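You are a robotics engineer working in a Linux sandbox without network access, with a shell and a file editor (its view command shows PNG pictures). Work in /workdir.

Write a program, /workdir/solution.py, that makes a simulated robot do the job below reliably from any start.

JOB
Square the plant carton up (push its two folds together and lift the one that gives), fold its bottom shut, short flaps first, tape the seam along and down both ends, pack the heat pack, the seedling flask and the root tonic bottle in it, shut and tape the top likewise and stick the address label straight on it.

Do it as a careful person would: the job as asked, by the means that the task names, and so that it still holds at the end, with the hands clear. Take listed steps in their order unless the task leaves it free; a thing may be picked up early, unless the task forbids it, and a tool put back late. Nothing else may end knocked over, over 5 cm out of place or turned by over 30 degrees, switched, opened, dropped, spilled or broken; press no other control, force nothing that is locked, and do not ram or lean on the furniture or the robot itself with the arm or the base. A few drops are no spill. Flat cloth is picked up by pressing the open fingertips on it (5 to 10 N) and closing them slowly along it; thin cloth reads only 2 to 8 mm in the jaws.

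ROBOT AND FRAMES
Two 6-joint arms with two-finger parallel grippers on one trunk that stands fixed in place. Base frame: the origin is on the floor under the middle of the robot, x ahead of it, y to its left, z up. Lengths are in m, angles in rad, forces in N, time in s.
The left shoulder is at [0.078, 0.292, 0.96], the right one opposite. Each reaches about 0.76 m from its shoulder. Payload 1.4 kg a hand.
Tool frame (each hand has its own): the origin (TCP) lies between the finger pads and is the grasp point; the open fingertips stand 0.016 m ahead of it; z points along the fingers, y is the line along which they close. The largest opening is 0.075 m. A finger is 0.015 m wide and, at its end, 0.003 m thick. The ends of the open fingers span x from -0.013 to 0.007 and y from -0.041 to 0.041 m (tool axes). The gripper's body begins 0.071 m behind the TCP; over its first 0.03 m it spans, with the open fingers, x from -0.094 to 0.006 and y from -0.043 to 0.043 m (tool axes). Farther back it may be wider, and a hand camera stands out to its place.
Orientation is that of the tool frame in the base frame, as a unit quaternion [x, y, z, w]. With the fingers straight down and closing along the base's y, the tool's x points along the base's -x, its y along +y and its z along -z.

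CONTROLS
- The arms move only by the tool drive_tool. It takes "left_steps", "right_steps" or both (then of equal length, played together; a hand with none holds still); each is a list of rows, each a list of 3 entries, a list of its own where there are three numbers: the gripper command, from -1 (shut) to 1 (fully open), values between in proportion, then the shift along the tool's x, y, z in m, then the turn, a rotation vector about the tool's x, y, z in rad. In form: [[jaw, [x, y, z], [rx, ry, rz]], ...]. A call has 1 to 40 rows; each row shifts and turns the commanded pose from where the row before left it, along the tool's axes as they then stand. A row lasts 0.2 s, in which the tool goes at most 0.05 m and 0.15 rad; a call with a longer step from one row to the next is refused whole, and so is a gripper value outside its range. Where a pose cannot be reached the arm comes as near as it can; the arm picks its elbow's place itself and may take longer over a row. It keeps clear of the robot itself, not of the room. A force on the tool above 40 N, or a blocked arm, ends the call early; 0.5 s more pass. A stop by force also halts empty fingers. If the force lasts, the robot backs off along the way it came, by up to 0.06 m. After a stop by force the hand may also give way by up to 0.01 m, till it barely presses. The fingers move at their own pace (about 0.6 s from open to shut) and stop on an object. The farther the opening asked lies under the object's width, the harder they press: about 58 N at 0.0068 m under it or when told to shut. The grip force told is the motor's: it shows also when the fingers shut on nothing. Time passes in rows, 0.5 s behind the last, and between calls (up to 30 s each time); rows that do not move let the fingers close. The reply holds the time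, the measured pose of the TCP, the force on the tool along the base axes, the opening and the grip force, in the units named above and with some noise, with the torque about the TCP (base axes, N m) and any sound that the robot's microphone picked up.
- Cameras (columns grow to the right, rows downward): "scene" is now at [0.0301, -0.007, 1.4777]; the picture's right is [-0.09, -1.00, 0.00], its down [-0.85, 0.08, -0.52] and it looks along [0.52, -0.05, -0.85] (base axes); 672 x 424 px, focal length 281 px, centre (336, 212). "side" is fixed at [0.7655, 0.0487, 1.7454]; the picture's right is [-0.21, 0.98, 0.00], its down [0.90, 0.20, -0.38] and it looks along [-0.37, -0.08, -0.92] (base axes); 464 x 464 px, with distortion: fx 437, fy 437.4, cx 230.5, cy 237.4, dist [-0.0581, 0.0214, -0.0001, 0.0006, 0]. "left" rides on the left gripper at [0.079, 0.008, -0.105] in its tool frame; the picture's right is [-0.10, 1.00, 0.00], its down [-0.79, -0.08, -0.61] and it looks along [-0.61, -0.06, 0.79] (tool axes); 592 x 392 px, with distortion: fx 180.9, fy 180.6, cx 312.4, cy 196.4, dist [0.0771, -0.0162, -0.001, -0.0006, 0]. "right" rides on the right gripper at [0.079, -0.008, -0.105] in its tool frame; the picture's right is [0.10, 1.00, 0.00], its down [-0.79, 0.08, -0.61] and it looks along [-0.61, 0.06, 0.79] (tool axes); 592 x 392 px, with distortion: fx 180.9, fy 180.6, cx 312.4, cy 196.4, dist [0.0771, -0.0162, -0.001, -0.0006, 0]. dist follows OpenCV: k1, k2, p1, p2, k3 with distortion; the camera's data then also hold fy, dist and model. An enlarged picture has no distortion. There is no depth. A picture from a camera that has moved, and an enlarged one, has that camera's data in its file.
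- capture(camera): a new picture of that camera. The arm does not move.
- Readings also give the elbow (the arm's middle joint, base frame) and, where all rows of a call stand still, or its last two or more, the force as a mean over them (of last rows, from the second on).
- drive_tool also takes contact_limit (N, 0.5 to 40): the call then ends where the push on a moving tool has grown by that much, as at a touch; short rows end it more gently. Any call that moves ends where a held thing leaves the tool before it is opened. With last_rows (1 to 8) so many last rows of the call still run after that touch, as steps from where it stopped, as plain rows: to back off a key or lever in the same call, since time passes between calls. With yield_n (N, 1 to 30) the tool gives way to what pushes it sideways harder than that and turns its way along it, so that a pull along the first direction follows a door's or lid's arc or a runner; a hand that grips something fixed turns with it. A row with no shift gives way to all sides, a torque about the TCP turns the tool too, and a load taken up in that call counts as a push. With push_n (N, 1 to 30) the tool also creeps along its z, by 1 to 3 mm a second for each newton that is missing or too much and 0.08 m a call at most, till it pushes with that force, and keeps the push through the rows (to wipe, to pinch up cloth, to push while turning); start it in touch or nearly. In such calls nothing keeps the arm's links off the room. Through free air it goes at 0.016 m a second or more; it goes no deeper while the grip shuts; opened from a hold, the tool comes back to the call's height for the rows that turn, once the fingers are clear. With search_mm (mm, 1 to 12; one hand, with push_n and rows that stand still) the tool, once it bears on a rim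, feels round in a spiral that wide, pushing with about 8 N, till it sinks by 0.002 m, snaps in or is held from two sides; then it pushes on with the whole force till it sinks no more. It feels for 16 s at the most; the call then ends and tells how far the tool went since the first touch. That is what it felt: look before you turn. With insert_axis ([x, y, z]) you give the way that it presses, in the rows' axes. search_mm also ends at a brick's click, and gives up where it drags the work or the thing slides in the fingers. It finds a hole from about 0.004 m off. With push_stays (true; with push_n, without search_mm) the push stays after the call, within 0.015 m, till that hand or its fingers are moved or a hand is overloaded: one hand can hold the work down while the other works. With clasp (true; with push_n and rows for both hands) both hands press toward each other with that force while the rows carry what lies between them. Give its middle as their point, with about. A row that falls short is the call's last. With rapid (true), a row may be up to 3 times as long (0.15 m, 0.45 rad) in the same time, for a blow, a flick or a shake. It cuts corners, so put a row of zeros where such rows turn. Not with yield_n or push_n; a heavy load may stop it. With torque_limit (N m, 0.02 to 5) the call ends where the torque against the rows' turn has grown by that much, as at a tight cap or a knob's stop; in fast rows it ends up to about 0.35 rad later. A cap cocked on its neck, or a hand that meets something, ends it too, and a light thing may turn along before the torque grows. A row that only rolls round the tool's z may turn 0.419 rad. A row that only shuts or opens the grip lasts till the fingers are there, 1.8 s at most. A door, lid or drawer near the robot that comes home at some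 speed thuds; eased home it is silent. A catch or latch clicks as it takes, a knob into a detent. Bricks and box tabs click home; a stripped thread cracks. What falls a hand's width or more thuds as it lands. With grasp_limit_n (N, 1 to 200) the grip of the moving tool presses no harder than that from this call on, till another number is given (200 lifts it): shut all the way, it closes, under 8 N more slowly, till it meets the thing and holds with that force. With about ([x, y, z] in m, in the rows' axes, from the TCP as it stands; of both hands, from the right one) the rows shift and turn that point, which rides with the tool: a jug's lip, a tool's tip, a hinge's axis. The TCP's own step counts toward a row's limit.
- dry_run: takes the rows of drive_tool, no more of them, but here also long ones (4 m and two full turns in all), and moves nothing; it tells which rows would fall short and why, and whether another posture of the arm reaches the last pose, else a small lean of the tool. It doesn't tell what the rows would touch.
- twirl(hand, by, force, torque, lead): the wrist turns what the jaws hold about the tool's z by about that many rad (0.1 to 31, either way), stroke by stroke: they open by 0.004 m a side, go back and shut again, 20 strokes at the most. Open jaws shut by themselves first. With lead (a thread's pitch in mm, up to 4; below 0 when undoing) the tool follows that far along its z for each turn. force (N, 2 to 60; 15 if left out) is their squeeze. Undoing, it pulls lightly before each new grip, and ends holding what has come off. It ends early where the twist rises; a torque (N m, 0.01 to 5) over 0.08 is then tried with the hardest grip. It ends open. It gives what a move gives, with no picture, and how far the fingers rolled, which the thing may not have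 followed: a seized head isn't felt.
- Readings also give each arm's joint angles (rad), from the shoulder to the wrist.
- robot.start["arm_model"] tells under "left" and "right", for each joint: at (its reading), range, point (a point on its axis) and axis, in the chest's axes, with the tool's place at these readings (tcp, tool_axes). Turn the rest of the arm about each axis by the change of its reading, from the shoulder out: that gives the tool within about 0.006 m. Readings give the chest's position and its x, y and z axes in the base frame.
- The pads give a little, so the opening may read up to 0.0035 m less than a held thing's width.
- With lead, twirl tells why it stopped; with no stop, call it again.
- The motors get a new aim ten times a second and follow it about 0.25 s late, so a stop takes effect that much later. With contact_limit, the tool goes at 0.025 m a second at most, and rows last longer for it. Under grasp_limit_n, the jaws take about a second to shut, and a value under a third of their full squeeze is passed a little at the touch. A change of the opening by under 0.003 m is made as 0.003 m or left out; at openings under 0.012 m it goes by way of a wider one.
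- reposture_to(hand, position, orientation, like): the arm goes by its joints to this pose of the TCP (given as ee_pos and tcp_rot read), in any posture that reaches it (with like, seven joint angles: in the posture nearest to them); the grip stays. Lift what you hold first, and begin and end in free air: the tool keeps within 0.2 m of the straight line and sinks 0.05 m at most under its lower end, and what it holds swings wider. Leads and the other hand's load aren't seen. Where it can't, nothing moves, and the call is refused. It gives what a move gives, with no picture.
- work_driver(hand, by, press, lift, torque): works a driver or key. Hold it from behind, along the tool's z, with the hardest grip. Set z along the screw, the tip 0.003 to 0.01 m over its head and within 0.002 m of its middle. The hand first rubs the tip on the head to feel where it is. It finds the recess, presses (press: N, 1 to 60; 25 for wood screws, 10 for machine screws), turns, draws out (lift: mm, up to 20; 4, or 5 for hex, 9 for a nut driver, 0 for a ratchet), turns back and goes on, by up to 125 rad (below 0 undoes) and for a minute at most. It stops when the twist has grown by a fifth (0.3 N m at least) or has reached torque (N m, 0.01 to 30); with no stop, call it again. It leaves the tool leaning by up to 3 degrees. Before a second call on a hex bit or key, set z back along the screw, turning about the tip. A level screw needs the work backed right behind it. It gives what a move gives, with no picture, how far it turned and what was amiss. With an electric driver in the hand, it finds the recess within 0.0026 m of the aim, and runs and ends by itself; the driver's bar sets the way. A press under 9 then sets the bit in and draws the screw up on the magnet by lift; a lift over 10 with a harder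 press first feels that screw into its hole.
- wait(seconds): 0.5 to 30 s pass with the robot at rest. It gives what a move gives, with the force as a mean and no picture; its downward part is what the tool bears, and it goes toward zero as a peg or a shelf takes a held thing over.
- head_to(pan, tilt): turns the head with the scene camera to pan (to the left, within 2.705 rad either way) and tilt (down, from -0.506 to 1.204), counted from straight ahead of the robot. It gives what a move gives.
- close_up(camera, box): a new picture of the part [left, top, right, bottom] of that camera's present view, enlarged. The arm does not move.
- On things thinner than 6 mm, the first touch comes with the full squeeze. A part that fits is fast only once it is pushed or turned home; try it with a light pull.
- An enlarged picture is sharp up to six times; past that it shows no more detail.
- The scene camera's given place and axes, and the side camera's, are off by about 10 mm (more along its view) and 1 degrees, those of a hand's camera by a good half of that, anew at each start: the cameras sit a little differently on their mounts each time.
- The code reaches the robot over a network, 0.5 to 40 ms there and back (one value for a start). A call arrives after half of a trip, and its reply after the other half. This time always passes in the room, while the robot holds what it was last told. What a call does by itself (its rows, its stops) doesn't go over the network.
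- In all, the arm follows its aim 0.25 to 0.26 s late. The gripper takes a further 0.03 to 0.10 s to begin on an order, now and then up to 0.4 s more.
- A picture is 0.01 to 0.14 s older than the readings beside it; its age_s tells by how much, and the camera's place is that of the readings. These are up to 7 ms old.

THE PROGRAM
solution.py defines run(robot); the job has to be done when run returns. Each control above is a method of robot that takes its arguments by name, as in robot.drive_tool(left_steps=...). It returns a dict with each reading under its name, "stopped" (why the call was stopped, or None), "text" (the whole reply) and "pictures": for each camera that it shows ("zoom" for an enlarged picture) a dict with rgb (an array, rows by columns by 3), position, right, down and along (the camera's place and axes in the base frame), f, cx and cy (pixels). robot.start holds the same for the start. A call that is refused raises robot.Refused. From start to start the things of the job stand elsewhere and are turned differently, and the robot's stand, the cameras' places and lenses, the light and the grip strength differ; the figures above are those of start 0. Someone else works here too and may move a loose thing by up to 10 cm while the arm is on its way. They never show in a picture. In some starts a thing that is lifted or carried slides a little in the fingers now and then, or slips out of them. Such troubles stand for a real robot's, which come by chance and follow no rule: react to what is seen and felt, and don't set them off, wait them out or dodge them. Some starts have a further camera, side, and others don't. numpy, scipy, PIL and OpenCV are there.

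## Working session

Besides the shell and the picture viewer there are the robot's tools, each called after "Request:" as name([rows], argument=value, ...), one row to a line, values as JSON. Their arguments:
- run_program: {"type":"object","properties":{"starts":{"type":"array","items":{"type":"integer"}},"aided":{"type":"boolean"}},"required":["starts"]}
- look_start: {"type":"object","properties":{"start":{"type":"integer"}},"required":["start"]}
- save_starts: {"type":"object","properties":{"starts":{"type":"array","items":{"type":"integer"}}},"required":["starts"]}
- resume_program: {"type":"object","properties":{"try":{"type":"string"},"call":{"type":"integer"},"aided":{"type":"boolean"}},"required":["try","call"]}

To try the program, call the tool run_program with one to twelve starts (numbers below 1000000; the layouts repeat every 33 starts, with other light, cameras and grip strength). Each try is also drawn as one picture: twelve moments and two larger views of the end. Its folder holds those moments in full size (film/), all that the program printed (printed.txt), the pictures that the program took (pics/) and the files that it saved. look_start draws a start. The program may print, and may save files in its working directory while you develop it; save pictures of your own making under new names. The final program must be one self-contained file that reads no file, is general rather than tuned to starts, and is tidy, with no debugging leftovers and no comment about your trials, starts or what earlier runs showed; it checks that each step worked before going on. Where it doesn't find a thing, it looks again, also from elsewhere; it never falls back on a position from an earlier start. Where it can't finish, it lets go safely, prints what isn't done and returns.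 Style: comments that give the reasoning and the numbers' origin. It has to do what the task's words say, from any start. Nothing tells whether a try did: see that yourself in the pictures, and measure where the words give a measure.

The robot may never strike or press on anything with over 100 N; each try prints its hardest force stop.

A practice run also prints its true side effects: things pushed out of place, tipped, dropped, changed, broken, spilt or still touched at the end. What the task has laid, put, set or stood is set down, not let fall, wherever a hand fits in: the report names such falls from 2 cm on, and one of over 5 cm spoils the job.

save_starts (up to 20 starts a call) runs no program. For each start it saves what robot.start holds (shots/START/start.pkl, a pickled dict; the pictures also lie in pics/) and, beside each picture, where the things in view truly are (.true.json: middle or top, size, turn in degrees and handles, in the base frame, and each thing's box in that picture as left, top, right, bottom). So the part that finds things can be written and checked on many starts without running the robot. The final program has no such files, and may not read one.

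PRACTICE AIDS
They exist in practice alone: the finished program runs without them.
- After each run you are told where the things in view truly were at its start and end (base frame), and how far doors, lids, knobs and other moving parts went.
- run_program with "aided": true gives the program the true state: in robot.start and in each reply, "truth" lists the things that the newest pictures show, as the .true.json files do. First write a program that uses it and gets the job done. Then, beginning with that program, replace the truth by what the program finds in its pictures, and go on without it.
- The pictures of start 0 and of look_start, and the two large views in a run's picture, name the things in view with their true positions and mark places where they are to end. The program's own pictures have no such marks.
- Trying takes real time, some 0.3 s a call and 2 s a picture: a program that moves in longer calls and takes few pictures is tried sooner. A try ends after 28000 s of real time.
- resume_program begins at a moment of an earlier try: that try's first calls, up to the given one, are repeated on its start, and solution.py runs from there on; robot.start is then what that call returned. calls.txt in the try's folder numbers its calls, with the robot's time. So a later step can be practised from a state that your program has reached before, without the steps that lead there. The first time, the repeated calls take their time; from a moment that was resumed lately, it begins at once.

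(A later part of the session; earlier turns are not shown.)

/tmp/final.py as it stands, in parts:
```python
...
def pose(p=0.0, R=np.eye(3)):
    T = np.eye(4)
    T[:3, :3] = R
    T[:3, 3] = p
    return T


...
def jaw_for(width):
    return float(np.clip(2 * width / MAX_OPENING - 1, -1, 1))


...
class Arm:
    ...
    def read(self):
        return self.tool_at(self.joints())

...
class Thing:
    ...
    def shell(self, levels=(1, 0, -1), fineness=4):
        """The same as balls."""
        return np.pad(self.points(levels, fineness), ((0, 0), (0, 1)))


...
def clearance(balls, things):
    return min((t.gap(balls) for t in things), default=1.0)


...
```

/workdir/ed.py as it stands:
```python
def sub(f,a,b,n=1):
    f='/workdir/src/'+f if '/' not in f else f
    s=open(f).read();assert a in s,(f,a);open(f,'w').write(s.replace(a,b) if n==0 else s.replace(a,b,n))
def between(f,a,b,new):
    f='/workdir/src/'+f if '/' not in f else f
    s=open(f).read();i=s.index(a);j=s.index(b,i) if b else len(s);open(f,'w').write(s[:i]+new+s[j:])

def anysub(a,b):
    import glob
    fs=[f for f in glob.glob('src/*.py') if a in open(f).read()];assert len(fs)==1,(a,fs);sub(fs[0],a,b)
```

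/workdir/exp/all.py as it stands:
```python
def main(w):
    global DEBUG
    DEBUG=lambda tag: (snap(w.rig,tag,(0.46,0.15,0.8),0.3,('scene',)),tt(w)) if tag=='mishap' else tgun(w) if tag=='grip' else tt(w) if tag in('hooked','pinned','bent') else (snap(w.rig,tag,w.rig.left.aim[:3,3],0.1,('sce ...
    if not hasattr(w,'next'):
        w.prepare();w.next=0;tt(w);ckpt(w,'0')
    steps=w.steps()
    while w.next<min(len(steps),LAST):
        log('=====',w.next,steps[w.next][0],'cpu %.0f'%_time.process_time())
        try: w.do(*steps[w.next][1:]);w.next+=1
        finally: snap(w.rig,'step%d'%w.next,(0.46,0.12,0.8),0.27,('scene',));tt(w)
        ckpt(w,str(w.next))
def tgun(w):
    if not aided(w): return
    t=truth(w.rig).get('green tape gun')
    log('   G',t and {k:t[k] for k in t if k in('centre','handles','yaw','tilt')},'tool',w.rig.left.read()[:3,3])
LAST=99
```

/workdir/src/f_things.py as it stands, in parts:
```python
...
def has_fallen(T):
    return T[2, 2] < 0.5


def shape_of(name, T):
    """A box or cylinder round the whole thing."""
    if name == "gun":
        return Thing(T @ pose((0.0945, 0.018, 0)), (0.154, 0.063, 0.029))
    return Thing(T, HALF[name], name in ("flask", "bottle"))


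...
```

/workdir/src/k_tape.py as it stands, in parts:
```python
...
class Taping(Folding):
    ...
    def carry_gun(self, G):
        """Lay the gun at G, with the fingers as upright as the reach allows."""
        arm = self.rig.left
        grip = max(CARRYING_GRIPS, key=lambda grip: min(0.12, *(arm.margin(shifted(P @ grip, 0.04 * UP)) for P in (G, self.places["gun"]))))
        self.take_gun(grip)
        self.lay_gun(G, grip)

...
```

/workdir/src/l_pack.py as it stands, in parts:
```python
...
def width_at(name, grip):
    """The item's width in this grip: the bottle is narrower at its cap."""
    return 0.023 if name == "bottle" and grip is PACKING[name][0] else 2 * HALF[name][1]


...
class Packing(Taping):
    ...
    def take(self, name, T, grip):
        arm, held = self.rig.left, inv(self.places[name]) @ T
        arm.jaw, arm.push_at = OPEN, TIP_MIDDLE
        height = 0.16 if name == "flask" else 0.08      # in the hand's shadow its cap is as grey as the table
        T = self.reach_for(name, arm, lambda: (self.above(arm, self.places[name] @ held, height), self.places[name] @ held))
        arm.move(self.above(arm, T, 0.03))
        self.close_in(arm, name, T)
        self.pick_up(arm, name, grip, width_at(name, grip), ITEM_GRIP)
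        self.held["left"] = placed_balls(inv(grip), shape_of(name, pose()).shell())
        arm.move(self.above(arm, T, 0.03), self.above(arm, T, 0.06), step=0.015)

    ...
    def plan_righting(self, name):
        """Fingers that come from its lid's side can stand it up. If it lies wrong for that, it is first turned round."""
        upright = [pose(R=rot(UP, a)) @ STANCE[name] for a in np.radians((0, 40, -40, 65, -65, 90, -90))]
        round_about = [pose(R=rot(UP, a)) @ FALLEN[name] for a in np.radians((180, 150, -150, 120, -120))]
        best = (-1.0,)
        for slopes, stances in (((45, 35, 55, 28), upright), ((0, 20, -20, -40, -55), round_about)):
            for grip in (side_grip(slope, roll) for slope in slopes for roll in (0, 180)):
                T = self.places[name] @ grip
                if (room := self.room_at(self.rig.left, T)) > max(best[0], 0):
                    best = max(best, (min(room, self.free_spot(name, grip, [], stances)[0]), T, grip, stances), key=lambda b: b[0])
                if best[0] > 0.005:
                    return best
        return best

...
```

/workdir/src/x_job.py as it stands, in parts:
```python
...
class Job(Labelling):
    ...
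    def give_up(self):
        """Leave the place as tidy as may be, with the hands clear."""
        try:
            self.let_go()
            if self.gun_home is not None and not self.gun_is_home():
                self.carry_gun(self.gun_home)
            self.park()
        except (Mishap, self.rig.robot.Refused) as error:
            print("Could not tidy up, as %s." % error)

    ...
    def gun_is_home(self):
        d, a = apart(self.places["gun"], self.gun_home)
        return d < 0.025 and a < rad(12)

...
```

View /tmp/a.png

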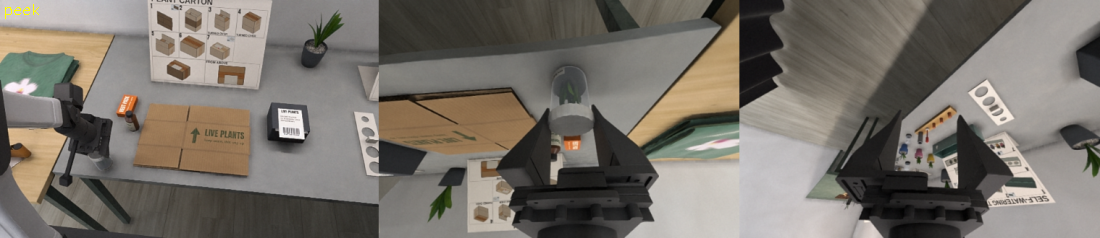

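```bash
cd /workdir && cat > /tmp/e.py <<'EOF'
exec(open('ed.py').read())
sub('l_pack.py','''        """Fingers that come from its lid's side can stand it up. If it lies wrong for that, it is first turned round."""
''','''        """Fingers that come from its lid's side can stand it up. If it lies wrong for that, it is first turned round.

        To reach one that lies crosswise and far off, the hand leans round its axis.
        """
''')
sub('l_pack.py','''        for slopes, stances in (((45, 35, 55, 28), upright), ((0, 20, -20, -40, -55), round_about)):
            for grip in (side_grip(slope, roll) for slope in slopes for roll in (0, 180)):
                T = self.places[name] @ grip
''','''        for lean, (slopes, stances) in product(np.radians((0, 12, -12, 24, -24, 34, -34, 44, -44)),
                                               (((45, 35, 55, 28), upright), ((0, 20, -20, -40, -55), round_about))):
            for grip in (side_grip(slope, roll) for slope in slopes for roll in (0, 180)):
                T = self.places[name] @ pose(R=rot(UP, lean)) @ grip
''')
sub('l_pack.py','''        arm.jaw, arm.push_at = OPEN, TIP_MIDDLE
        height = 0.16''','''        arm.jaw, arm.push_at = jaw_for(width_at(name, grip) + 0.02) if has_fallen(self.places[name]) else OPEN, TIP_MIDDLE
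        height = 0.16''')
sub('x_job.py','''            if self.gun_home is not None and not self.gun_is_home():
                self.carry_gun(self.gun_home)
''','''            if self.gun_home is not None and not self.gun_is_home():
                if clearance(shape_of("gun", self.gun_home).shell(), [self.things[name] for name in ITEMS if name in self.things]) > 0:
                    self.carry_gun(self.gun_home)
''')
EOF
python3 /tmp/e.py; cat md | cut -c1-250; grep -n "def jaw_for" -A3 src/*.py; grep -n "def lean_in" -A16 src/*.py | cut -d- -f3-; sed -n '140,175p' runs/153_start281/calls.txt | awk '{printf "%s:%d%s ", $1,$2,substr($4,1,2)}'; sed 's/^LAST=99/LAST=2/' exp/all.py > exp/a2.py; ./mk exp/a2.py
```

```text
#!/bin/bash
# ./md RUN START CKPT COUNT "tag tag" ["FOCUS,SPAN,CAMS"] : dev build that runs COUNT steps from a checkpoint with snapshots
cp exp/deb.py /tmp/deb.py
echo "COUNT=$4;TAGS='$5 mishap'.split()" >> /tmp/deb.py
[ -n "$6" ] && echo "FOCUS,SPAN,CAMS=$6" >> /tmp/deb.py
./mk /tmp/deb.py $1 $3 $2
src/b_rig.py:20:def jaw_for(width):
src/b_rig.py-21-    return float(np.clip(2 * width / MAX_OPENING - 1, -1, 1))
src/b_rig.py-22-
src/b_rig.py-23-
src/d_room.py:96:def lean_in(arm, T, point=None):
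    """T, tipped about point, or its own origin, toward the arm's shoulder by as little as brings it well within reach."""
    point = T[:3, 3] if point is None else point
    axis = np.cross(point - (BASE_X, SIDE[arm.hand] * BASE_Y, 0), UP)
    tipped = (turned(T, point, axis, a) for a in np.radians(np.arange(0, 42, 2)))
    return next((P for P in tipped if arm.margin(P) > 0.1), T)
140:171dr 141:172dr 142:174dr 143:177dr 144:177cl 145:177cl 146:177cl 147:178cl 148:178cl 149:183dr 150:184dr 151:184ca 152:185dr 153:186dr 154:187dr 155:187ca 156:188dr 157:189dr 158:190dr 159:190dr 160:191dr 161:194dr 162:196dr 163:198dr 164:199dr 165:200dr 166:201dr 167:202re 168:205dr 169:206re 170:206cl 171:206cl 172:207cl 173:207cl 174:207cl 175:208ca 
```

Request:
resume_program(try="153_start281", call=169, aided=true)

```text
start 281: the program ran to its end; ended at 326 s after 74 calls; force stops 0; side effects: mo tonic was dropped, not set down; root tonic bottle was let fall 5 cm into its place; picture: runs/157_start281/film.png
truly, at the start (base frame, m): plant carton middle [0.467, 0.049, 0.742], turned -86.0 degrees; heat pack middle [0.593, 0.217, 0.751], turned 60.0 degrees; plant carton inside top [0.418, 0.046, 0.818], turned -86.0 degrees; seedling flask middle [0.442, 0.234, 0.779], turned 173.0 degrees; root tonic bottle middle [0.711, 0.214, 0.781], turned 143.0 degrees; address label middle [0.585, -0.263, 0.815], turned -128.0 degrees; plant carton back bottom flap middle [0.383, -0.106, 0.751], turned to 0.0 degrees (shut 90.0, open 0.0); plant carton left bottom flap middle [0.375, 0.079, 0.748], turned to 0.0 degrees (shut 90.0, open 0.0); plant carton front bottom flap middle [0.374, 0.044, 0.742], turned to 0.0 degrees (shut 90.0, open 0.0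); plant carton left wall middle [0.465, 0.085, 0.748], turned to 2.0 degrees (shut 90.0, open 0.0); plant carton back wall middle [0.477, -0.1, 0.751], turned to 178.0 degrees (shut 90.0, open 0.0); green tape gun middle [0.517, 0.37, 0.769], turned 1.0 degrees; plant carton left top flap middle [0.555, 0.09, 0.748], turned to 0.0 degrees (shut 90.0, open 0.0); plant carton back top flap middle [0.57, -0.094, 0.751], turned to 0.0 degrees (shut 90.0, open 0.0); plant carton front top flap middle [0.561, 0.055, 0.742], turned to 0.0 degrees (shut 90.0, open 0.0)
truly, at the end (base frame, m): heat pack middle [0.563, 0.389, 0.751], turned 12.0 degrees; plant carton inside top [0.418, 0.046, 0.818], turned -86.0 degrees; seedling flask middle [0.342, 0.39, 0.779], turned -173.0 degrees; root tonic bottle middle [0.678, 0.214, 0.759], turned -175.0 degrees; address label middle [0.585, -0.263, 0.815], turned -128.0 degrees; green tape gun middle [0.249, 0.634, 0.769], turned -24.0 degrees; pot deck middle [0.518, -0.595, 0.754], turned -2.0 degrees; parts block middle [0.408, -0.82, 0.748], turned -90.0 degrees; level float middle [0.408, -0.863, 0.789], turned -90.0 degrees
truly, parts that move: plant carton back bottom flap turns from 90 (shut) to 0 (open) degrees: 0 at the start, 0 to 0 on the way, 0 at the end; plant carton left bottom flap turns from 90 (shut) to 0 (open) degrees: 0 at the start, 0 to 0 on the way, 0 at the end; plant carton front bottom flap turns from 90 (shut) to 0 (open) degrees: 0 at the start, 0 to 0 on the way, 0 at the end; plant carton left wall turns from 90 (shut) to 0 (open) degrees: 2 at the start, 2 to 2 on the way, 2 at the end; plant carton back wall turns from 90 (shut) to 0 (open) degrees: 178 at the start, 178 to 178 on the way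, 178 at the end; plant carton left top flap turns from 90 (shut) to 0 (open) degrees: 0 at the start, 0 to 0 on the way, 0 at the end; plant carton back top flap turns from 90 (shut) to 0 (open) degrees: 0 at the start, 0 to 0 on the way, 0 at the end; plant carton front top flap turns from 90 (shut) to 0 (open) degrees: 0 at the start, 0 to 0 on the way, 0 at the end
EXC <run_path>.Mishap: the gun is not to be seen
```

```bash
cd /workdir && ls && wc -l src/*.py && cat exp/a2.py && cat md && cat mk
```

```text
__pycache__
dg
ed.py
exp
final
final_v1.py
final_v2.py
last
layouts.pkl
lg
lv
lying.pkl
md
mj
mk
mockparts.py
mockrun
mont
peek.py
pics
rc
runs
shots
solution.py
src
src_old10
src_old11
src_old12
src_old13
src_old14
src_old15
src_old16
src_old17
src_old18
src_old19
src_old20
src_old21
src_old8
src_old9
start0
tg
tl
tools.py
   135 src/a_kin.py
   282 src/b_rig.py
   213 src/c_see.py
   101 src/d_room.py
   121 src/dev.py
   176 src/e_cal.py
   165 src/f_carton.py
   165 src/f_things.py
   124 src/g_job.py
   153 src/g_look.py
   232 src/h_hold.py
   112 src/h_i_turn.py
   268 src/h_square.py
   146 src/j_fold.py
   325 src/k_tape.py
   261 src/l_pack.py
   147 src/m_label.py
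   151 src/x_job.py
    13 src/z_run.py
  3290 total
def main(w):
    global DEBUG
    DEBUG=lambda tag: (snap(w.rig,tag,(0.46,0.15,0.8),0.3,('scene',)),tt(w)) if tag=='mishap' else tgun(w) if tag=='grip' else tt(w) if tag in('hooked','pinned','bent') else (snap(w.rig,tag,w.rig.left.aim[:3,3],0.1,('scene',)),tt(w)) if tag in('nudge','nudged') else (snap(w.rig,tag,w.rig.right.aim[:3,3],0.1,('scene','right')),tt(w)) if tag=='hover' else None
    if not hasattr(w,'next'):
        w.prepare();w.next=0;tt(w);ckpt(w,'0')
    steps=w.steps()
    while w.next<min(len(steps),LAST):
        log('=====',w.next,steps[w.next][0],'cpu %.0f'%_time.process_time())
        try: w.do(*steps[w.next][1:]);w.next+=1
        finally: snap(w.rig,'step%d'%w.next,(0.46,0.12,0.8),0.27,('scene',));tt(w)
        ckpt(w,str(w.next))
def tgun(w):
    if not aided(w): return
    t=truth(w.rig).get('green tape gun')
    log('   G',t and {k:t[k] for k in t if k in('centre','handles','yaw','tilt')},'tool',w.rig.left.read()[:3,3])
LAST=2
#!/bin/bash
# ./md RUN START CKPT COUNT "tag tag" ["FOCUS,SPAN,CAMS"] : dev build that runs COUNT steps from a checkpoint with snapshots
cp exp/deb.py /tmp/deb.py
echo "COUNT=$4;TAGS='$5 mishap'.split()" >> /tmp/deb.py
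[ -n "$6" ] && echo "FOCUS,SPAN,CAMS=$6" >> /tmp/deb.py
./mk /tmp/deb.py $1 $3 $2
#!/usr/bin/env python3
# usage: mk exp/file.py [RUN ckpt]  -> dev solution.py (optionally with the state of a checkpoint)
import sys,glob,pickle,os
os.chdir('/workdir')
s=''.join(open(f).read() for f in sorted(glob.glob('src/[a-y]_*.py')))+open('src/dev.py').read()
if len(sys.argv)>2:
    d=glob.glob('runs/%03d_start%s'%(int(sys.argv[2]),sys.argv[4] if len(sys.argv)>4 else '*'))[0];b=open(d+'/ck_%s.pkl'%sys.argv[3],'rb').read()
    s+='_STATE=%r\n'%b; print('resume try',d,'call',pickle.loads(b)[0])
s+=open(sys.argv[1]).read()
compile(s,'solution.py','exec');open('solution.py','w').write(s)
```

```bash
cd /workdir && cat src/x_job.py
```

```text
# ------------------------------------------------------------- the whole job

class Job(Labelling):
    def __init__(self, robot):
        self.rig = Rig(robot)
        self.eyes = Eyes(self.rig)
        Room.__init__(self, self.rig)
        self.gun_home, self.lost, self.free_up_to, self.taped = None, None, math.inf, set()
        self.label_misses, self.label_is_down = 0, False

    def prepare(self):
        rig = self.rig
        rig.call("head_to", pan=0.1, tilt=1.0)
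        rig.play({arm: arm.arc(PARK[arm.hand]) for arm in rig.arms})
        if not any(calibrate(rig, self.eyes) for _ in range(3)):
            raise Mishap("the cameras cannot be matched to the flat carton")
        self.set_carton(lying(flat_pose(*see_flat(self.eyes)[0]), FLAT_ANGLE))
        self.set_table(*find_table(self.eyes.look()))
        for name in PARTS:
            self.search(name)

    def draw_back(self, arm):
        """Take the push off, let go of the carton, rise clear of it and draw away from the other arm."""
        arm.restart()
        if arm.load not in (None, "label") and self.has_lost(arm):
            self.lost = (arm.load, arm.aim @ inv(self.taken[1]))
            self.laid(arm, self.lost[1])
        if apart(arm.aim, PARK[arm.hand])[0] < 0.03:
            return
        arm.move(arm.aim)
        if arm.load is None:
            arm.grip(max(arm.jaw, jaw_for(arm.opening() + 0.012)))
            arm.move(lean_in(arm, arm.aim @ pose((0, 0, -0.035))), step=0.012)
        for _ in range(10):
            is_clear = clearance(self.balls(arm), self.things.values()) > 0.02
            if is_clear and balls_gap(self.balls(arm), self.beside(arm)) > 0.07:
                break
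            arm.move(lean_in(arm, shifted(arm.aim, 0.025 * (SIDE[arm.hand] * EY if is_clear else UP))))

    def let_go(self):
        """Draw the hands back and put down what the left one holds."""
        for arm in self.rig.arms:
            self.draw_back(arm)
        self.park(self.rig.right)
        if self.rig.left.load:
            self.rig.left.confirm_told()
        if self.rig.left.load == "gun":
            self.lay_gun(*self.taken)
        elif self.rig.left.load:
            self.set_down(self.rig.left.load, *self.taken, 0.06)

    def recover(self):
        self.let_go()
        self.doubt_flaps()
        is_tube = abs(self.carton.T[2, 2]) < 0.5 and not self.taped
        self.look_round(shear=is_tube and self.carton.angle > rad(10))
        if self.lost:
            self.find_lost(*self.lost)
            self.lost = None

    def do(self, step, has_worked):
        """Every step starts from what is seen, so after a mishap it can simply be begun again."""
        mishap = None
        for _ in range(7):
            try:
                if mishap:
                    self.recover()
                if not has_worked():
                    step()
                    self.look_round()
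                if has_worked():
                    return
                raise Mishap("it did not work")
            except (Mishap, self.rig.robot.Refused) as error:
                mishap = error
                note("MISHAP", str(error)[:150])
                if DEBUG: DEBUG("mishap")
        raise mishap

    def give_up(self):
        """Leave the place as tidy as may be, with the hands clear."""
        try:
            self.let_go()
            if self.gun_home is not None and not self.gun_is_home():
                if clearance(shape_of("gun", self.gun_home).shell(), [self.things[name] for name in ITEMS if name in self.things]) > 0:
                    self.carry_gun(self.gun_home)
            self.park()
        except (Mishap, self.rig.robot.Refused) as error:
            print("Could not tidy up, as %s." % error)

    def gun_is_ready(self):
        G = self.places["gun"]
        return G[1, 3] > self.bench_edge and self.rig.left.margin(G @ WORK_GRIP) > 0.02

    def gun_is_home(self):
        d, a = apart(self.places["gun"], self.gun_home)
        return d < 0.025 and a < rad(12)

    def make_room(self):
        flat = self.carton.as_flat()
        y = self.flat_goal(vec(*flat[:2, 3], yaw_of(flat)))[1]
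        note("room", y, self.bench_edge - y)
        self.free_up_to = min(y + FLAT_HALF[1] + 0.125, self.bench_edge - 0.16)
        if not self.clear_table(self.free_up_to):
            self.lay_flat_carton()
            if not self.clear_table(self.free_up_to):
                raise Mishap("an item cannot be reached")

    def stand_bottom_up(self):
        if self.carton.angle < rad(80):
            self.square_up()
        self.turn_carton(0, FOLDING_SPOT)

    def tip_on_end(self):
        self.bring_carton(FOLDING_SPOT, 0.0, 0.03, rad(7))
        self.turn_carton(1, TIPPING_SPOT)

    def tape(self):
        if not self.gun_is_ready():
            self.carry_gun(self.crosswise())
        self.bring_carton(self.taping_spot(), TAPING_HEADING, 0.014, rad(4))
        self.take_gun(WORK_GRIP)
        self.raise_gun()
        self.tape_seam()
        self.lay_gun(*self.taken)

    def closing(self, end, name):
        def folded(flap):
            return self.carton.flaps[end][flap] > rad(40)

        return [("fold the %s's short flaps in" % name, self.fold_short_flaps, lambda: folded(RIGHT)),
                ("crease the %s's far flap" % name, self.crease_far_flap, lambda: folded(FRONT) or folded(BACK)),
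                ("crease the %s's near flap" % name, self.crease_near_flap, lambda: folded(FRONT) and folded(BACK)),
                ("shut and tape the " + name, self.tape, lambda: end in self.taped)]

    def steps(self):
        """What is to be done, how, and the test that it has worked."""
        return [("lay the tape gun ready", lambda: self.carry_gun(self.crosswise()), self.gun_is_ready),
                ("make room", self.make_room, lambda: not self.in_the_way(self.free_up_to)),
                ("square the carton up", self.square_up, lambda: self.carton.angle > rad(86)),
                ("stand it bottom up", self.stand_bottom_up, lambda: self.carton.T[2, 2] < -0.9),
                *self.closing(BOTTOM, "bottom"),
                ("tip it on end", self.tip_on_end, lambda: self.carton.T[2, 2] > -0.5),
                ("stand it upright", lambda: self.right_carton(self.spot(PACKING_SPOT), PACKING_HEADING), lambda: self.carton.T[2, 2] > 0.9),
                *(("pack the " + name, partial(self.pack, name), lambda name=name: name not in self.places) for name in PACKING),
                *self.closing(TOP, "top"),
                ("put the tape gun back", lambda: self.carry_gun(self.gun_home), self.gun_is_home),
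                ("stick the label on", self.stick_label, lambda: self.label_on_carton() is not None),
                ("press it down", self.press_label, lambda: self.label_is_down)]
```

```bash
cd /workdir && cat src/l_pack.py
```

```text
# -------------------------------------------------------------------- packing
# Hand and camera together are 0.2 m long, and the carton 0.22 m. To reach its floor with the heat pack, the hand
# goes in lengthwise. Flask and bottle are tall enough for the camera to stay outside, over a long flap; they stand
# at mid-length, where the short flaps pass them by as they are creased.

ITEM_GRIP = 12          # N
PACKING_HEADING = rad(-37)      # of the carton's length: straight away from the left shoulder


def item_grip(name, slope, back, depth):
    """In the item's frame: the fingertips this far back from its middle and under its top."""
    return tip_pose(vec(-back, 0, HALF[name][2] - depth), pointing(0, rad(slope), math.pi), TIP_MIDDLE)


def width_at(name, grip):
    """The item's width in this grip: the bottle is narrower at its cap."""
    return 0.023 if name == "bottle" and grip is PACKING[name][0] else 2 * HALF[name][1]


def side_grip(slope, roll):
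    """For a fallen flask or bottle: astride its middle, the fingers leaning toward its foot by slope."""
    return tip_pose(vec(0.009, 0, -0.004), pointing(0, rad(slope), rad(roll)), TIP_MIDDLE)


def pushed(I, spot, d):
    """Where the heat pack comes to lie when this spot of it is pushed along d; its corners, 0.05 m out, take the friction."""
    for _ in range(8):
        lever = np.cross(UP, I[:3, :3] @ spot)
        turn = lever @ d / 8 / (0.05 ** 2 + lever @ lever)
        I = pose(I[:3, 3] + d / 8 - turn * lever, rot(UP, turn) @ I[:3, :3])
    return I


# For each item: the grip, and the item's place in a frame on the carton's floor.
PACKING = {"heat pack": (item_grip("heat pack", 72, 0.025, 0.015), pose((0.058, -0.02, 0.018), rot(EX, rad(-8)))),
           "flask": (item_grip("flask", 93, 0, 0.016), pose((-0.002, 0.038, 0.040), rot(UP, rad(-90)))),
           "bottle": (item_grip("bottle", 90, 0, 0.013), pose((-0.014, -0.04, 0.043), rot(UP, rad(90))))}


class Packing(Taping):
    """The left hand puts the items in from above; those that stand too far off for that are fetched nearer first."""

    def floor(self):
        return shifted(level_frame(self.carton, 1), (TABLE + BOARD - self.carton.T[2, 3]) * UP)

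    def room_at(self, arm, T, *skip):
        """The room at T and on the way up from it. The fingers alone may come close to the table."""
        if arm.margin(T) < 0.04:
            return -1.0
        body = self.balls(arm, T)[len(self.held[arm.hand]) + FINGER_BALLS:]
        return min((body[:, 2] - body[:, 3]).min() - TABLE,
                   *(self.gap(arm, P, ("table", "arm", *skip), MAX_OPENING) for P in (T, self.above(arm, T, 0.03), self.above(arm, T, 0.06))))

    def above(self, arm, T, height):
        return lean_in(arm, shifted(T, height * UP))

    def plan_take(self, name, grips, skews=(0,)):
        """The room, the tool's pose and the grip for taking this item; of equal ones, the first grip."""
        arm, I, best = self.rig.left, self.things[name].T, (-1.0, None, None)
        turns = np.arange(0, 360, 12) if self.things[name].is_round else np.add.outer(skews, (0, 180)).ravel()
        for grip in grips:
            for turn in np.radians(turns):
                T = I @ pose(R=rot(UP, turn)) @ grip
                P = lean_in(arm, T)
                tilt = apart(P, T)[1]
                if tilt < rad(7):
                    best = max(best, (min(self.room_at(arm, P), 0.008) + 0.001 * min(arm.margin(P), 0.5) - 0.01 * tilt, P, grip), key=lambda b: b[0])
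            if best[0] > 0.008:
                break
        return best

    def take(self, name, T, grip):
        arm, held = self.rig.left, inv(self.places[name]) @ T
        arm.jaw, arm.push_at = jaw_for(width_at(name, grip) + 0.02) if has_fallen(self.places[name]) else OPEN, TIP_MIDDLE
        height = 0.16 if name == "flask" else 0.08      # in the hand's shadow its cap is as grey as the table
        T = self.reach_for(name, arm, lambda: (self.above(arm, self.places[name] @ held, height), self.places[name] @ held))
        arm.move(self.above(arm, T, 0.03))
        self.close_in(arm, name, T)
        self.pick_up(arm, name, grip, width_at(name, grip), ITEM_GRIP)
        self.held["left"] = placed_balls(inv(grip), shape_of(name, pose()).shell())
        arm.move(self.above(arm, T, 0.03), self.above(arm, T, 0.06), step=0.015)

    def set_down(self, name, I, grip, height, shove=np.zeros(3)):
        """Lower the item from this height to its place I, shove it on, let go of it with little play, and rise again.

        If the hand is held up on its way down, it tries a little to the item's side that faces the robot.
        """
        arm = self.rig.left
        for aside in (0, 0.008, 0.008):
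            I = shifted(I, -aside * unit(vec(I[0, 3] - BASE_X, I[1, 3] - BASE_Y, 0)))
            way = [lean_in(arm, shifted(I @ grip, h * UP), I[:3, 3] + h * UP) for h in np.linspace(height, 0, 7)]
            self.travel(arm, way[0])
            arm.move(way[1])
            arm.settle(0.002)
            if DEBUG: DEBUG("over")
            arm.move(*way[2:], step=0.012)
            note("down", name, arm.read()[:3, 3] - arm.aim[:3, 3])
            if arm.read()[2, 3] - arm.aim[2, 3] < 0.013:
                break
            arm.move(*way[-2::-1], step=0.02)
        else:
            raise Mishap("the %s does not get down to its place" % name)
        arm.settle(0.002, 2)
        arm.move_by(shove - 0.002 * UP, step=0.004)
        if DEBUG: DEBUG("in")
        if arm.opening() < 0.01:
            raise Mishap("the %s has slipped from the jaws" % name)
        self.laid(arm, I)
        arm.grip(jaw_for(arm.opening() + 0.011))
        if arm.is_squeezing():
            arm.grip(jaw_for(arm.opening() + 0.008))
        arm.move(*way[-2::-1], step=0.02)

    def free_spot(self, name, grip, stored, stances):
        """The room and the item's pose at a spot far to the left, where this grip can set it down in one of these stances.

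        It must be possible to take it again from there, and those that are stored too.
        """
        arm, best = self.rig.left, (-1.0, None, -1.0)
        others = [t for other, t in self.things.items() if other != name]
        hands = [self.balls(arm, self.plan_take(other, [PACKING[other][0]])[1], MAX_OPENING) for other in stored]
        middles = [np.array([(*t.T[:3, 3], t.half[1] + 0.005)]) for t in others if t.is_round]
        for y in self.bench_edge - np.arange(0.035, 0.2, 0.02):
            for x, stance in product(np.arange(self.table_edge + 0.04, 0.6, 0.02), stances):
                F, worth = flat_pose(x, y, math.atan2(y - BASE_Y, x - BASE_X)), 0.1 * y - 0.02 * abs(x - (0.55 if name == "heat pack" else 0.3))
                I, item = F @ stance, shape_of(name, F @ stance)
                again = I @ side_grip(45, 0) if has_fallen(I) else F @ STANCE[name] @ PACKING[name][0]
                room = min(0.015, arm.margin(again) / 8 + 0.005, arm.margin(I @ grip) / 8)
                if room > 0 and room + worth > best[0]:
                    room = min(room, clearance(item.shell(), others) - 0.005, *map(item.gap, hands + middles))
                if room > -0.01 and room + worth > best[0]:
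                    room = min(room, *(self.room_at(arm, lean_in(arm, T), name) for T in (I @ grip, again)))
                    best = max(best, (room + worth, I, room), key=lambda b: b[0])
        note("spot", name, best[1] is not None and best[1][:2, 3], best[2])
        return best[2], best[1]

    def plan_fetch(self, name):
        """The room, the tool's pose, the grip, and the stances in which the item may be set down."""
        if has_fallen(self.places[name]):
            return (-1.0,) if name == "heat pack" else self.plan_righting(name)
        grips = [item_grip(name, slope, back, depth) for slope in (70, 60, 50, 42, 35, 28) for back, depth in
                 (((0, 0.03), (0, 0.042)) if self.things[name].is_round else ((0.02, 0.016), (0, 0.016), (-0.02, 0.016)))]
        return (*self.plan_take(name, grips, (0, -12, 12)), [STANCE[name]])

    def plan_righting(self, name):
        """Fingers that come from its lid's side can stand it up. If it lies wrong for that, it is first turned round.

        To reach one that lies crosswise and far off, the hand leans round its axis.
        """
        upright = [pose(R=rot(UP, a)) @ STANCE[name] for a in np.radians((0, 40, -40, 65, -65, 90, -90))]
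        round_about = [pose(R=rot(UP, a)) @ FALLEN[name] for a in np.radians((180, 150, -150, 120, -120))]
        best = (-1.0,)
        for lean, (slopes, stances) in product(np.radians((0, 12, -12, 24, -24, 34, -34, 44, -44)),
                                               (((45, 35, 55, 28), upright), ((0, 20, -20, -40, -55), round_about))):
            for grip in (side_grip(slope, roll) for slope in slopes for roll in (0, 180)):
                T = self.places[name] @ pose(R=rot(UP, lean)) @ grip
                if (room := self.room_at(self.rig.left, T)) > max(best[0], 0):
                    best = max(best, (min(room, self.free_spot(name, grip, [], stances)[0]), T, grip, stances), key=lambda b: b[0])
                if best[0] > 0.005:
                    return best
        return best

    def pushing_pose(self, point, d):
        """An arm, and the pose from which its shut fingertips can push this point of the heat pack along d."""
        item, fingers = self.things["heat pack"], hand_balls(0.0)
        for arm in self.rig.arms:
            bearing = math.atan2(point[1] - SIDE[arm.hand] * BASE_Y, point[0] - BASE_X)
            for slope, roll in ((s, r) for s in (60, 50, 42, 36, 31, 27) for r in (180, 135, -135, 105, -105)):
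                T = tip_pose(point - 0.003 * UP, pointing(bearing, rad(slope), rad(roll)))
                back = next((b for b in np.arange(0.01, 0.06, 0.004) if item.gap(placed_balls(shifted(T, -b * unit(d)), fingers)) > 0.005), 1.0)
                T, stroke = shifted(T, -back * unit(d)), d + 0.008 * unit(d)
                way = [shifted(T, s) for s in (0.03 * UP, *np.linspace(0 * d, stroke, 4))]
                skips = [("arm", "heat pack")] * 2 + [("arm", "heat pack", "carton")] * 3      # the flat carton is pushed along
                if min(map(arm.margin, way)) > 0.06 and min(self.gap(arm, P, skip, 0.0) for P, skip in zip(way, skips)) > 0.004:
                    return arm, T, stroke
        return None

    def heat_pack_strokes(self):
        """The spots on it and the strokes that would help, the best first."""
        I, (a, b, c) = self.places["heat pack"], HALF["heat pack"]
        others = [t for name, t in self.things.items() if name not in ("heat pack", "carton")]
        if has_fallen(I):       # from standing on its edge it tips over at a push high up
            return sorted(((vec(u, 0.02 * I[2, 1], s * c), -0.03 * s * I[:3, 2]) for s in (-1, 1) for u in (0, -0.02, 0.02)),
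                          key=lambda stroke: -min(0.03, clearance(shape_of("heat pack", shifted(I, 1.5 * stroke[1])).shell(), others)))

        def cost(I):
            x, y = I[:2, 3] - (BASE_X, BASE_Y)
            crowded = max(0, 0.035 - clearance(shape_of("heat pack", I).shell(), others))
            return math.hypot(x, y) + 0.1 * math.sin(yaw_of(I) - math.atan2(y, x)) ** 2 + 3 * crowded

        spots = [(vec(u, s * b, 0), -s * EY) for s in (-1, 1) for u in (-0.034, -0.024, -0.012, 0, 0.012, 0.024, 0.034)]
        spots += [(vec(s * a, u, 0), -s * EX) for s in (-1, 1) for u in (-0.016, 0, 0.016)]
        strokes = [(spot, length * I[:3, :3] @ rot(UP, rad(slant)) @ inward)
                   for spot, inward in spots for slant in (-35, 0, 35) for length in (0.03, 0.05, 0.07)]
        gains = [cost(I) - cost(pushed(I, *stroke)) for stroke in strokes]
        # Near a corner the fingertips often slip off, so such a stroke counts half.
        ranked = sorted(zip(gains, strokes), key=lambda s: -s[0] * (0.5 if np.linalg.norm(s[1][0]) > math.hypot(0.03, b) else 1))
        return [stroke for gain, stroke in ranked if gain > 0.005]

    def nudge_heat_pack(self):
        """Where it lies too far off and crosswise for the jaws, push it nearer and round. Returns whether there was a way."""
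        I = self.places["heat pack"]
        for spot, d in self.heat_pack_strokes():
            if plan := self.pushing_pose(apply(I, spot), d):
                break
        else:
            return False
        arm, T, stroke = plan
        note("nudge", arm.hand, I[:2, 3], math.degrees(yaw_of(I)), spot, d, math.degrees(yaw_of(pushed(I, spot, d))))
        arm.jaw, arm.push_at, held = SHUT, TIP_MIDDLE, inv(I) @ T
        T = self.reach_for("heat pack", arm, lambda: (self.above(arm, self.places["heat pack"] @ held, 0.07), self.places["heat pack"] @ held))
        arm.move(shifted(T, 0.025 * UP))
        arm.settle(0.002)
        arm.move(T, step=0.008)
        arm.settle(0.002, 2)
        if DEBUG: DEBUG("nudge")
        arm.move_by(stroke, step=0.006, push=0.5 * unit(d))
        if DEBUG: DEBUG("nudged")
        self.put("heat pack", pushed(self.places["heat pack"], spot, d))
        arm.move(self.above(arm, shifted(arm.aim, -0.006 * unit(d)), 0.04), step=0.012)
        return True

    def in_the_way(self, edge):
        """The items that do not stand to the left of edge, or not so that the packing grip can take them."""
        return [name for name in ITEMS if name in self.places and
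                (has_fallen(self.places[name]) or self.things[name].points()[:, 1].min() < edge
                 or self.plan_take(name, [PACKING[name][0]])[0] < 0.004)]

    def clear_table(self, edge):
        for _ in range(16):
            plans = {name: self.plan_fetch(name) for name in self.in_the_way(edge)}
            stored = [name for name in ITEMS if name in self.places and name not in plans]
            if not plans:
                return True
            name = max(plans, key=lambda name: round(plans[name][0], 3) + 0.001 * self.places[name][1, 3])
            note("fetch", name, plans[name][0])
            if plans[name][0] > 0.002:
                _, T, grip, stances = plans[name]
                I = self.free_spot(name, grip, stored, stances)[1]
                if I is None:
                    break
                self.take(name, T, grip)
                self.set_down(name, I, grip, 0.06)
            elif not ("heat pack" in plans and self.nudge_heat_pack()):
                break
            self.look_round()
        return False

    def pack(self, name):
        grip, place = PACKING[name]
        self.bring_carton(PACKING_SPOT, PACKING_HEADING, 0.025, rad(10))
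        self.open_short_flaps()
        self.clear_table(0.0)
        room, T, _ = self.plan_take(name, [grip])
        if room < -0.004 or has_fallen(self.places[name]):
            raise Mishap("the hand finds no room at the %s" % name)
        self.take(name, T, grip)
        shove = 0.014 * (name == "heat pack") * self.floor()[:3, 0]       # against the far wall, to leave the bottle room
        self.set_down(name, self.floor() @ place, grip, 0.21, shove)
```

```bash
cd /workdir && cat src/dev.py; cat exp/all.py; cat exp/deb.py; cat src/z_run.py
```

```text
import pickle, sys, time as _time
np.set_printoptions(precision=4,suppress=True,linewidth=170)
_LOG=open('log.txt','w')
_REC=[]
_N0=0
_STATE=None
def ncall(): return _N0+len(_REC)
def log(*a):
    print(*a,file=_LOG); _LOG.flush()
_call=Rig.call
def _c(self,name,**args):
    r=_call(self,name,**args)
    _REC.append(dict(n=ncall()+1,name=name,args=args,aim={a.hand:a.aim for a in self.arms},told={a.hand:a.told for a in self.arms},r={k:v for k,v in r.items() if k!='pictures'},last={k:v for k,v in self.reply.items() if k not in('pictures','arm_model','truth','text')},
        pics={c:{a:b for a,b in p.items() if a!='rgb'} for c,p in r['pictures'].items()}))
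    if r['stopped'] or 'out of reach' in r['text']:
        log('  !! call',ncall(),name,r['stopped'],[l for l in r['text'].split('\n') if 'reach' in l])
    return r
Rig.call=_c
def st(tag,*arms,C=None,at=None):
    for a in arms or _W.rig.arms:
        M=a.read();p=apply(M,a.push_at if at is None else at)
        log('[%d]'%ncall(),tag,a.hand[0],'tip',(p if C is None else apply(inv(C),p)).round(4),'m-a',((M[:3,3]-a.aim[:3,3])*1000).round(0),'a%.1f'%math.degrees(apart(M,a.aim)[1]),'F',a.force(),'op %.4f'%a.opening())
def truth(rig,keys=None):
    for r in _REC[::-1]:
        if 'truth' in r['r']: return {t['name']:t for t in r['r']['truth']}
    return {t['name']:t for t in rig.robot.start['truth']}
def tr(rig,tag=''):
    t=truth(rig)
    c=t.get('plant carton',{})
    log('   T',tag,c.get('centre'),c.get('yaw'),c.get('tilt'),{''.join(x[0] for x in k.split()[2:]).replace('bbf','Kb').replace('btf','Kt').replace('fbf','Fb').replace('ftf','Ft').replace('lbf','Lb').replace('ltf','Lt').replace('rbf','Rb').replace('rtf','Rt'):v['now'] for k,v in sorted(t.items()) if 'now' in v and 'plant carton' in k})
def dump():
    pickle.dump(_REC,open('rec.pkl','wb'))
def zoom_at(rig,cam,p,half,name=None):
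    if cam not in _W.eyes.wide: _W.eyes.wide[cam]=View(rig.picture(cam))
    v=_W.eyes.wide[cam] if cam=='side' else _W.eyes.lens(cam)
    u=v.project(np.array(p));r=v.f[0]*half/apply(inv(v.T),p)[2];rx=r*v.size[0]/v.size[1]
    pic=rig.picture(cam,[max(0,u[0]-rx),max(0,u[1]-r),min(v.size[0],u[0]+rx),min(v.size[1],u[1]+r)])
    if name: cv2.imwrite(name+'.png',pic['rgb'][:,:,::-1])
    return pic
def snap(rig,name,p=(0.42,0.03,0.82),half=0.22,cams=('scene','side')):
    ims=[]
    for cam in cams:
        try:
            if cam in HANDS: im=rig.picture(cam)['rgb']
            else: im=zoom_at(rig,cam,p,half)['rgb']
        except Exception as e:
            log('snap',cam,e); continue
        ims.append(cv2.resize(im,(im.shape[1]*424//im.shape[0],424),interpolation=cv2.INTER_AREA))
    im=np.hstack(ims)[:,:,::-1].copy()
    cv2.putText(im,name+' [%d]'%ncall(),(5,18),0,0.6,(0,255,255),2)
    cv2.imwrite('s_%03d_%s.png'%(ncall(),name),im)
def note(*a): log('[%d]'%ncall(),*a)
_FT=find_thing;_NV=[0]
def find_thing(view,name,region):
    r=_FT(view,name,region)
    if (r[1]<0.75 or view.f[0]<200 or has_fallen(r[0])) and _NV[0]<40:
        _NV[0]+=1;t=truth(_W.rig) if aided(_W) else {}
        pickle.dump((view.__dict__,name,region,r,_W.places.get(name),t),open('v_%03d_%s.pkl'%(ncall(),name[:4]),'wb'))
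    return r
class W: pass
import io
class _P(pickle.Pickler):
    def persistent_id(self,o):
        if o is _W.rig.robot: return 'robot'
        if isinstance(o,type) and globals().get(o.__name__) is o and o.__name__ in _OWN: return 'c:'+o.__name__
        if isinstance(o,np.ndarray) and o.ndim==3 and o.dtype==np.uint8: return 'img'
def _load(b,robot):
    class U(pickle.Unpickler):
        def persistent_load(self,k): return robot if k=='robot' else None if k=='img' else globals()[k[2:]]
    return U(io.BytesIO(b)).load()
def ckpt(w,name):
    reply=w.rig.reply;w.rig.reply={k:v for k,v in reply.items() if k not in('pictures','arm_model','truth','text')}
    f=io.BytesIO();_P(f,4).dump(w.__dict__);w.rig.reply=reply
    pickle.dump((ncall(),f.getvalue()),open('ck_%s.pkl'%name,'wb'))
    log('CKPT',name,ncall())
_OWN=('Carton','Thing','Room','Rig','Arm','Eyes','View','Job')
def run(robot):
    global _N0
    w=Job.__new__(Job) if 'Job' in globals() else W()
    if _STATE:
        w.lost=None;Arm.is_stiff=False;Arm.sag=0.0;Rig.sounds=""
        _N0,b=pickle.loads(_STATE);w.__dict__.update(_load(b,robot))
        if 'left_ee_pos' in robot.start: w.rig.reply=robot.start
    elif 'Job' in globals(): w.__init__(robot)
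    else:
        w.rig=Rig(robot); w.eyes=Eyes(w.rig)
    global _W; _W=w
    try: main(w)
    except Exception:
        import traceback; log(traceback.format_exc()); print('EXC',traceback.format_exc().strip().split(chr(10))[-1][:100])
    finally: dump()
_NAMES={'heat pack':'heat pack','seedling flask':'flask','root tonic bottle':'bottle','address label':'label','green tape gun':'gun'}
def aided(w): return 'truth' in w.rig.robot.start or any('truth' in r['r'] for r in _REC)
def tt(w):
    if not aided(w): return
    t=truth(w.rig);tr(w.rig)
    log('   I',' '.join('%s %s y%.0f t%.0f;'%(n,np.round(t[k]['handles'][0] if n=='gun' else t[k]['centre'],3).tolist(),t[k]['yaw'],t[k].get('tilt',0)) for k,n in _NAMES.items() if k in t))
Failed=Mishap
from scipy.optimize import least_squares
def joints_of(hand, reading):
    s, r = SIDE[hand], reading
    return vec(-s * r[0], r[1], r[3], r[4], s * (r[5] - math.pi / 2), -s * r[6])


def reading_of(hand, q):
    s = SIDE[hand]
    return [float(v) for v in (-s * q[0], q[1], 0.0, q[2], q[3], s * q[4] + math.pi / 2, -s * q[5])]


def on_plane(self, pixels, z):
    d = self.rays(pixels)
    return self.T[:3, 3] + d * ((z - self.T[2, 3]) / d[..., 2:])
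View.on_plane=on_plane
def rays(self, pixels):
    n = (np.asarray(pixels, float) - self.c) / self.f
    if self.dist is not None:
        n = cv2.undistortPoints(n.reshape(-1, 1, 2), np.eye(3), self.dist).reshape(n.shape)
    return np.concatenate([n, np.ones_like(n[..., :1])], -1) @ self.T[:3, :3].T

View.rays=rays
def main(w):
    global DEBUG
    DEBUG=lambda tag: (snap(w.rig,tag,(0.46,0.15,0.8),0.3,('scene',)),tt(w)) if tag=='mishap' else tgun(w) if tag=='grip' else tt(w) if tag in('hooked','pinned','bent') else (snap(w.rig,tag,w.rig.left.aim[:3,3],0.1,('scene',)),tt(w)) if tag in('nudge','nudged') else (snap(w.rig,tag,w.rig.right.aim[:3,3],0.1,('scene','right')),tt(w)) if tag=='hover' else None
    if not hasattr(w,'next'):
        w.prepare();w.next=0;tt(w);ckpt(w,'0')
    steps=w.steps()
    while w.next<min(len(steps),LAST):
        log('=====',w.next,steps[w.next][0],'cpu %.0f'%_time.process_time())
        try: w.do(*steps[w.next][1:]);w.next+=1
        finally: snap(w.rig,'step%d'%w.next,(0.46,0.12,0.8),0.27,('scene',));tt(w)
        ckpt(w,str(w.next))
def tgun(w):
    if not aided(w): return
    t=truth(w.rig).get('green tape gun')
    log('   G',t and {k:t[k] for k in t if k in('centre','handles','yaw','tilt')},'tool',w.rig.left.read()[:3,3])
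LAST=99
def main(w):
    global DEBUG
    DEBUG=lambda tag: (snap(w.rig,tag,FOCUS,SPAN,CAMS),st(tag),tt(w)) if tag in TAGS else None
    steps=w.steps();last=w.next+COUNT
    while w.next<min(len(steps),last):
        log('=====',w.next,steps[w.next][0],'cpu %.0f'%_time.process_time())
        try: w.do(*steps[w.next][1:]);w.next+=1
        finally: snap(w.rig,'step%d'%w.next,(0.46,0.12,0.8),0.27,('scene',));tt(w)
        ckpt(w,str(w.next))
FOCUS,SPAN,CAMS=(0.5,0.03,0.85),0.22,('scene',)


def run(robot):
    job = Job(robot)
    steps = job.steps()
    try:
        job.prepare()
        while steps:
            job.do(*steps[0][1:])
            del steps[0]
    except Exception as error:      # whatever went wrong, the hands must not stay where they are
        print("Stopped, as %s. Not done: %s." % (error, "; ".join(name for name, _, _ in steps)))
        job.give_up()
```

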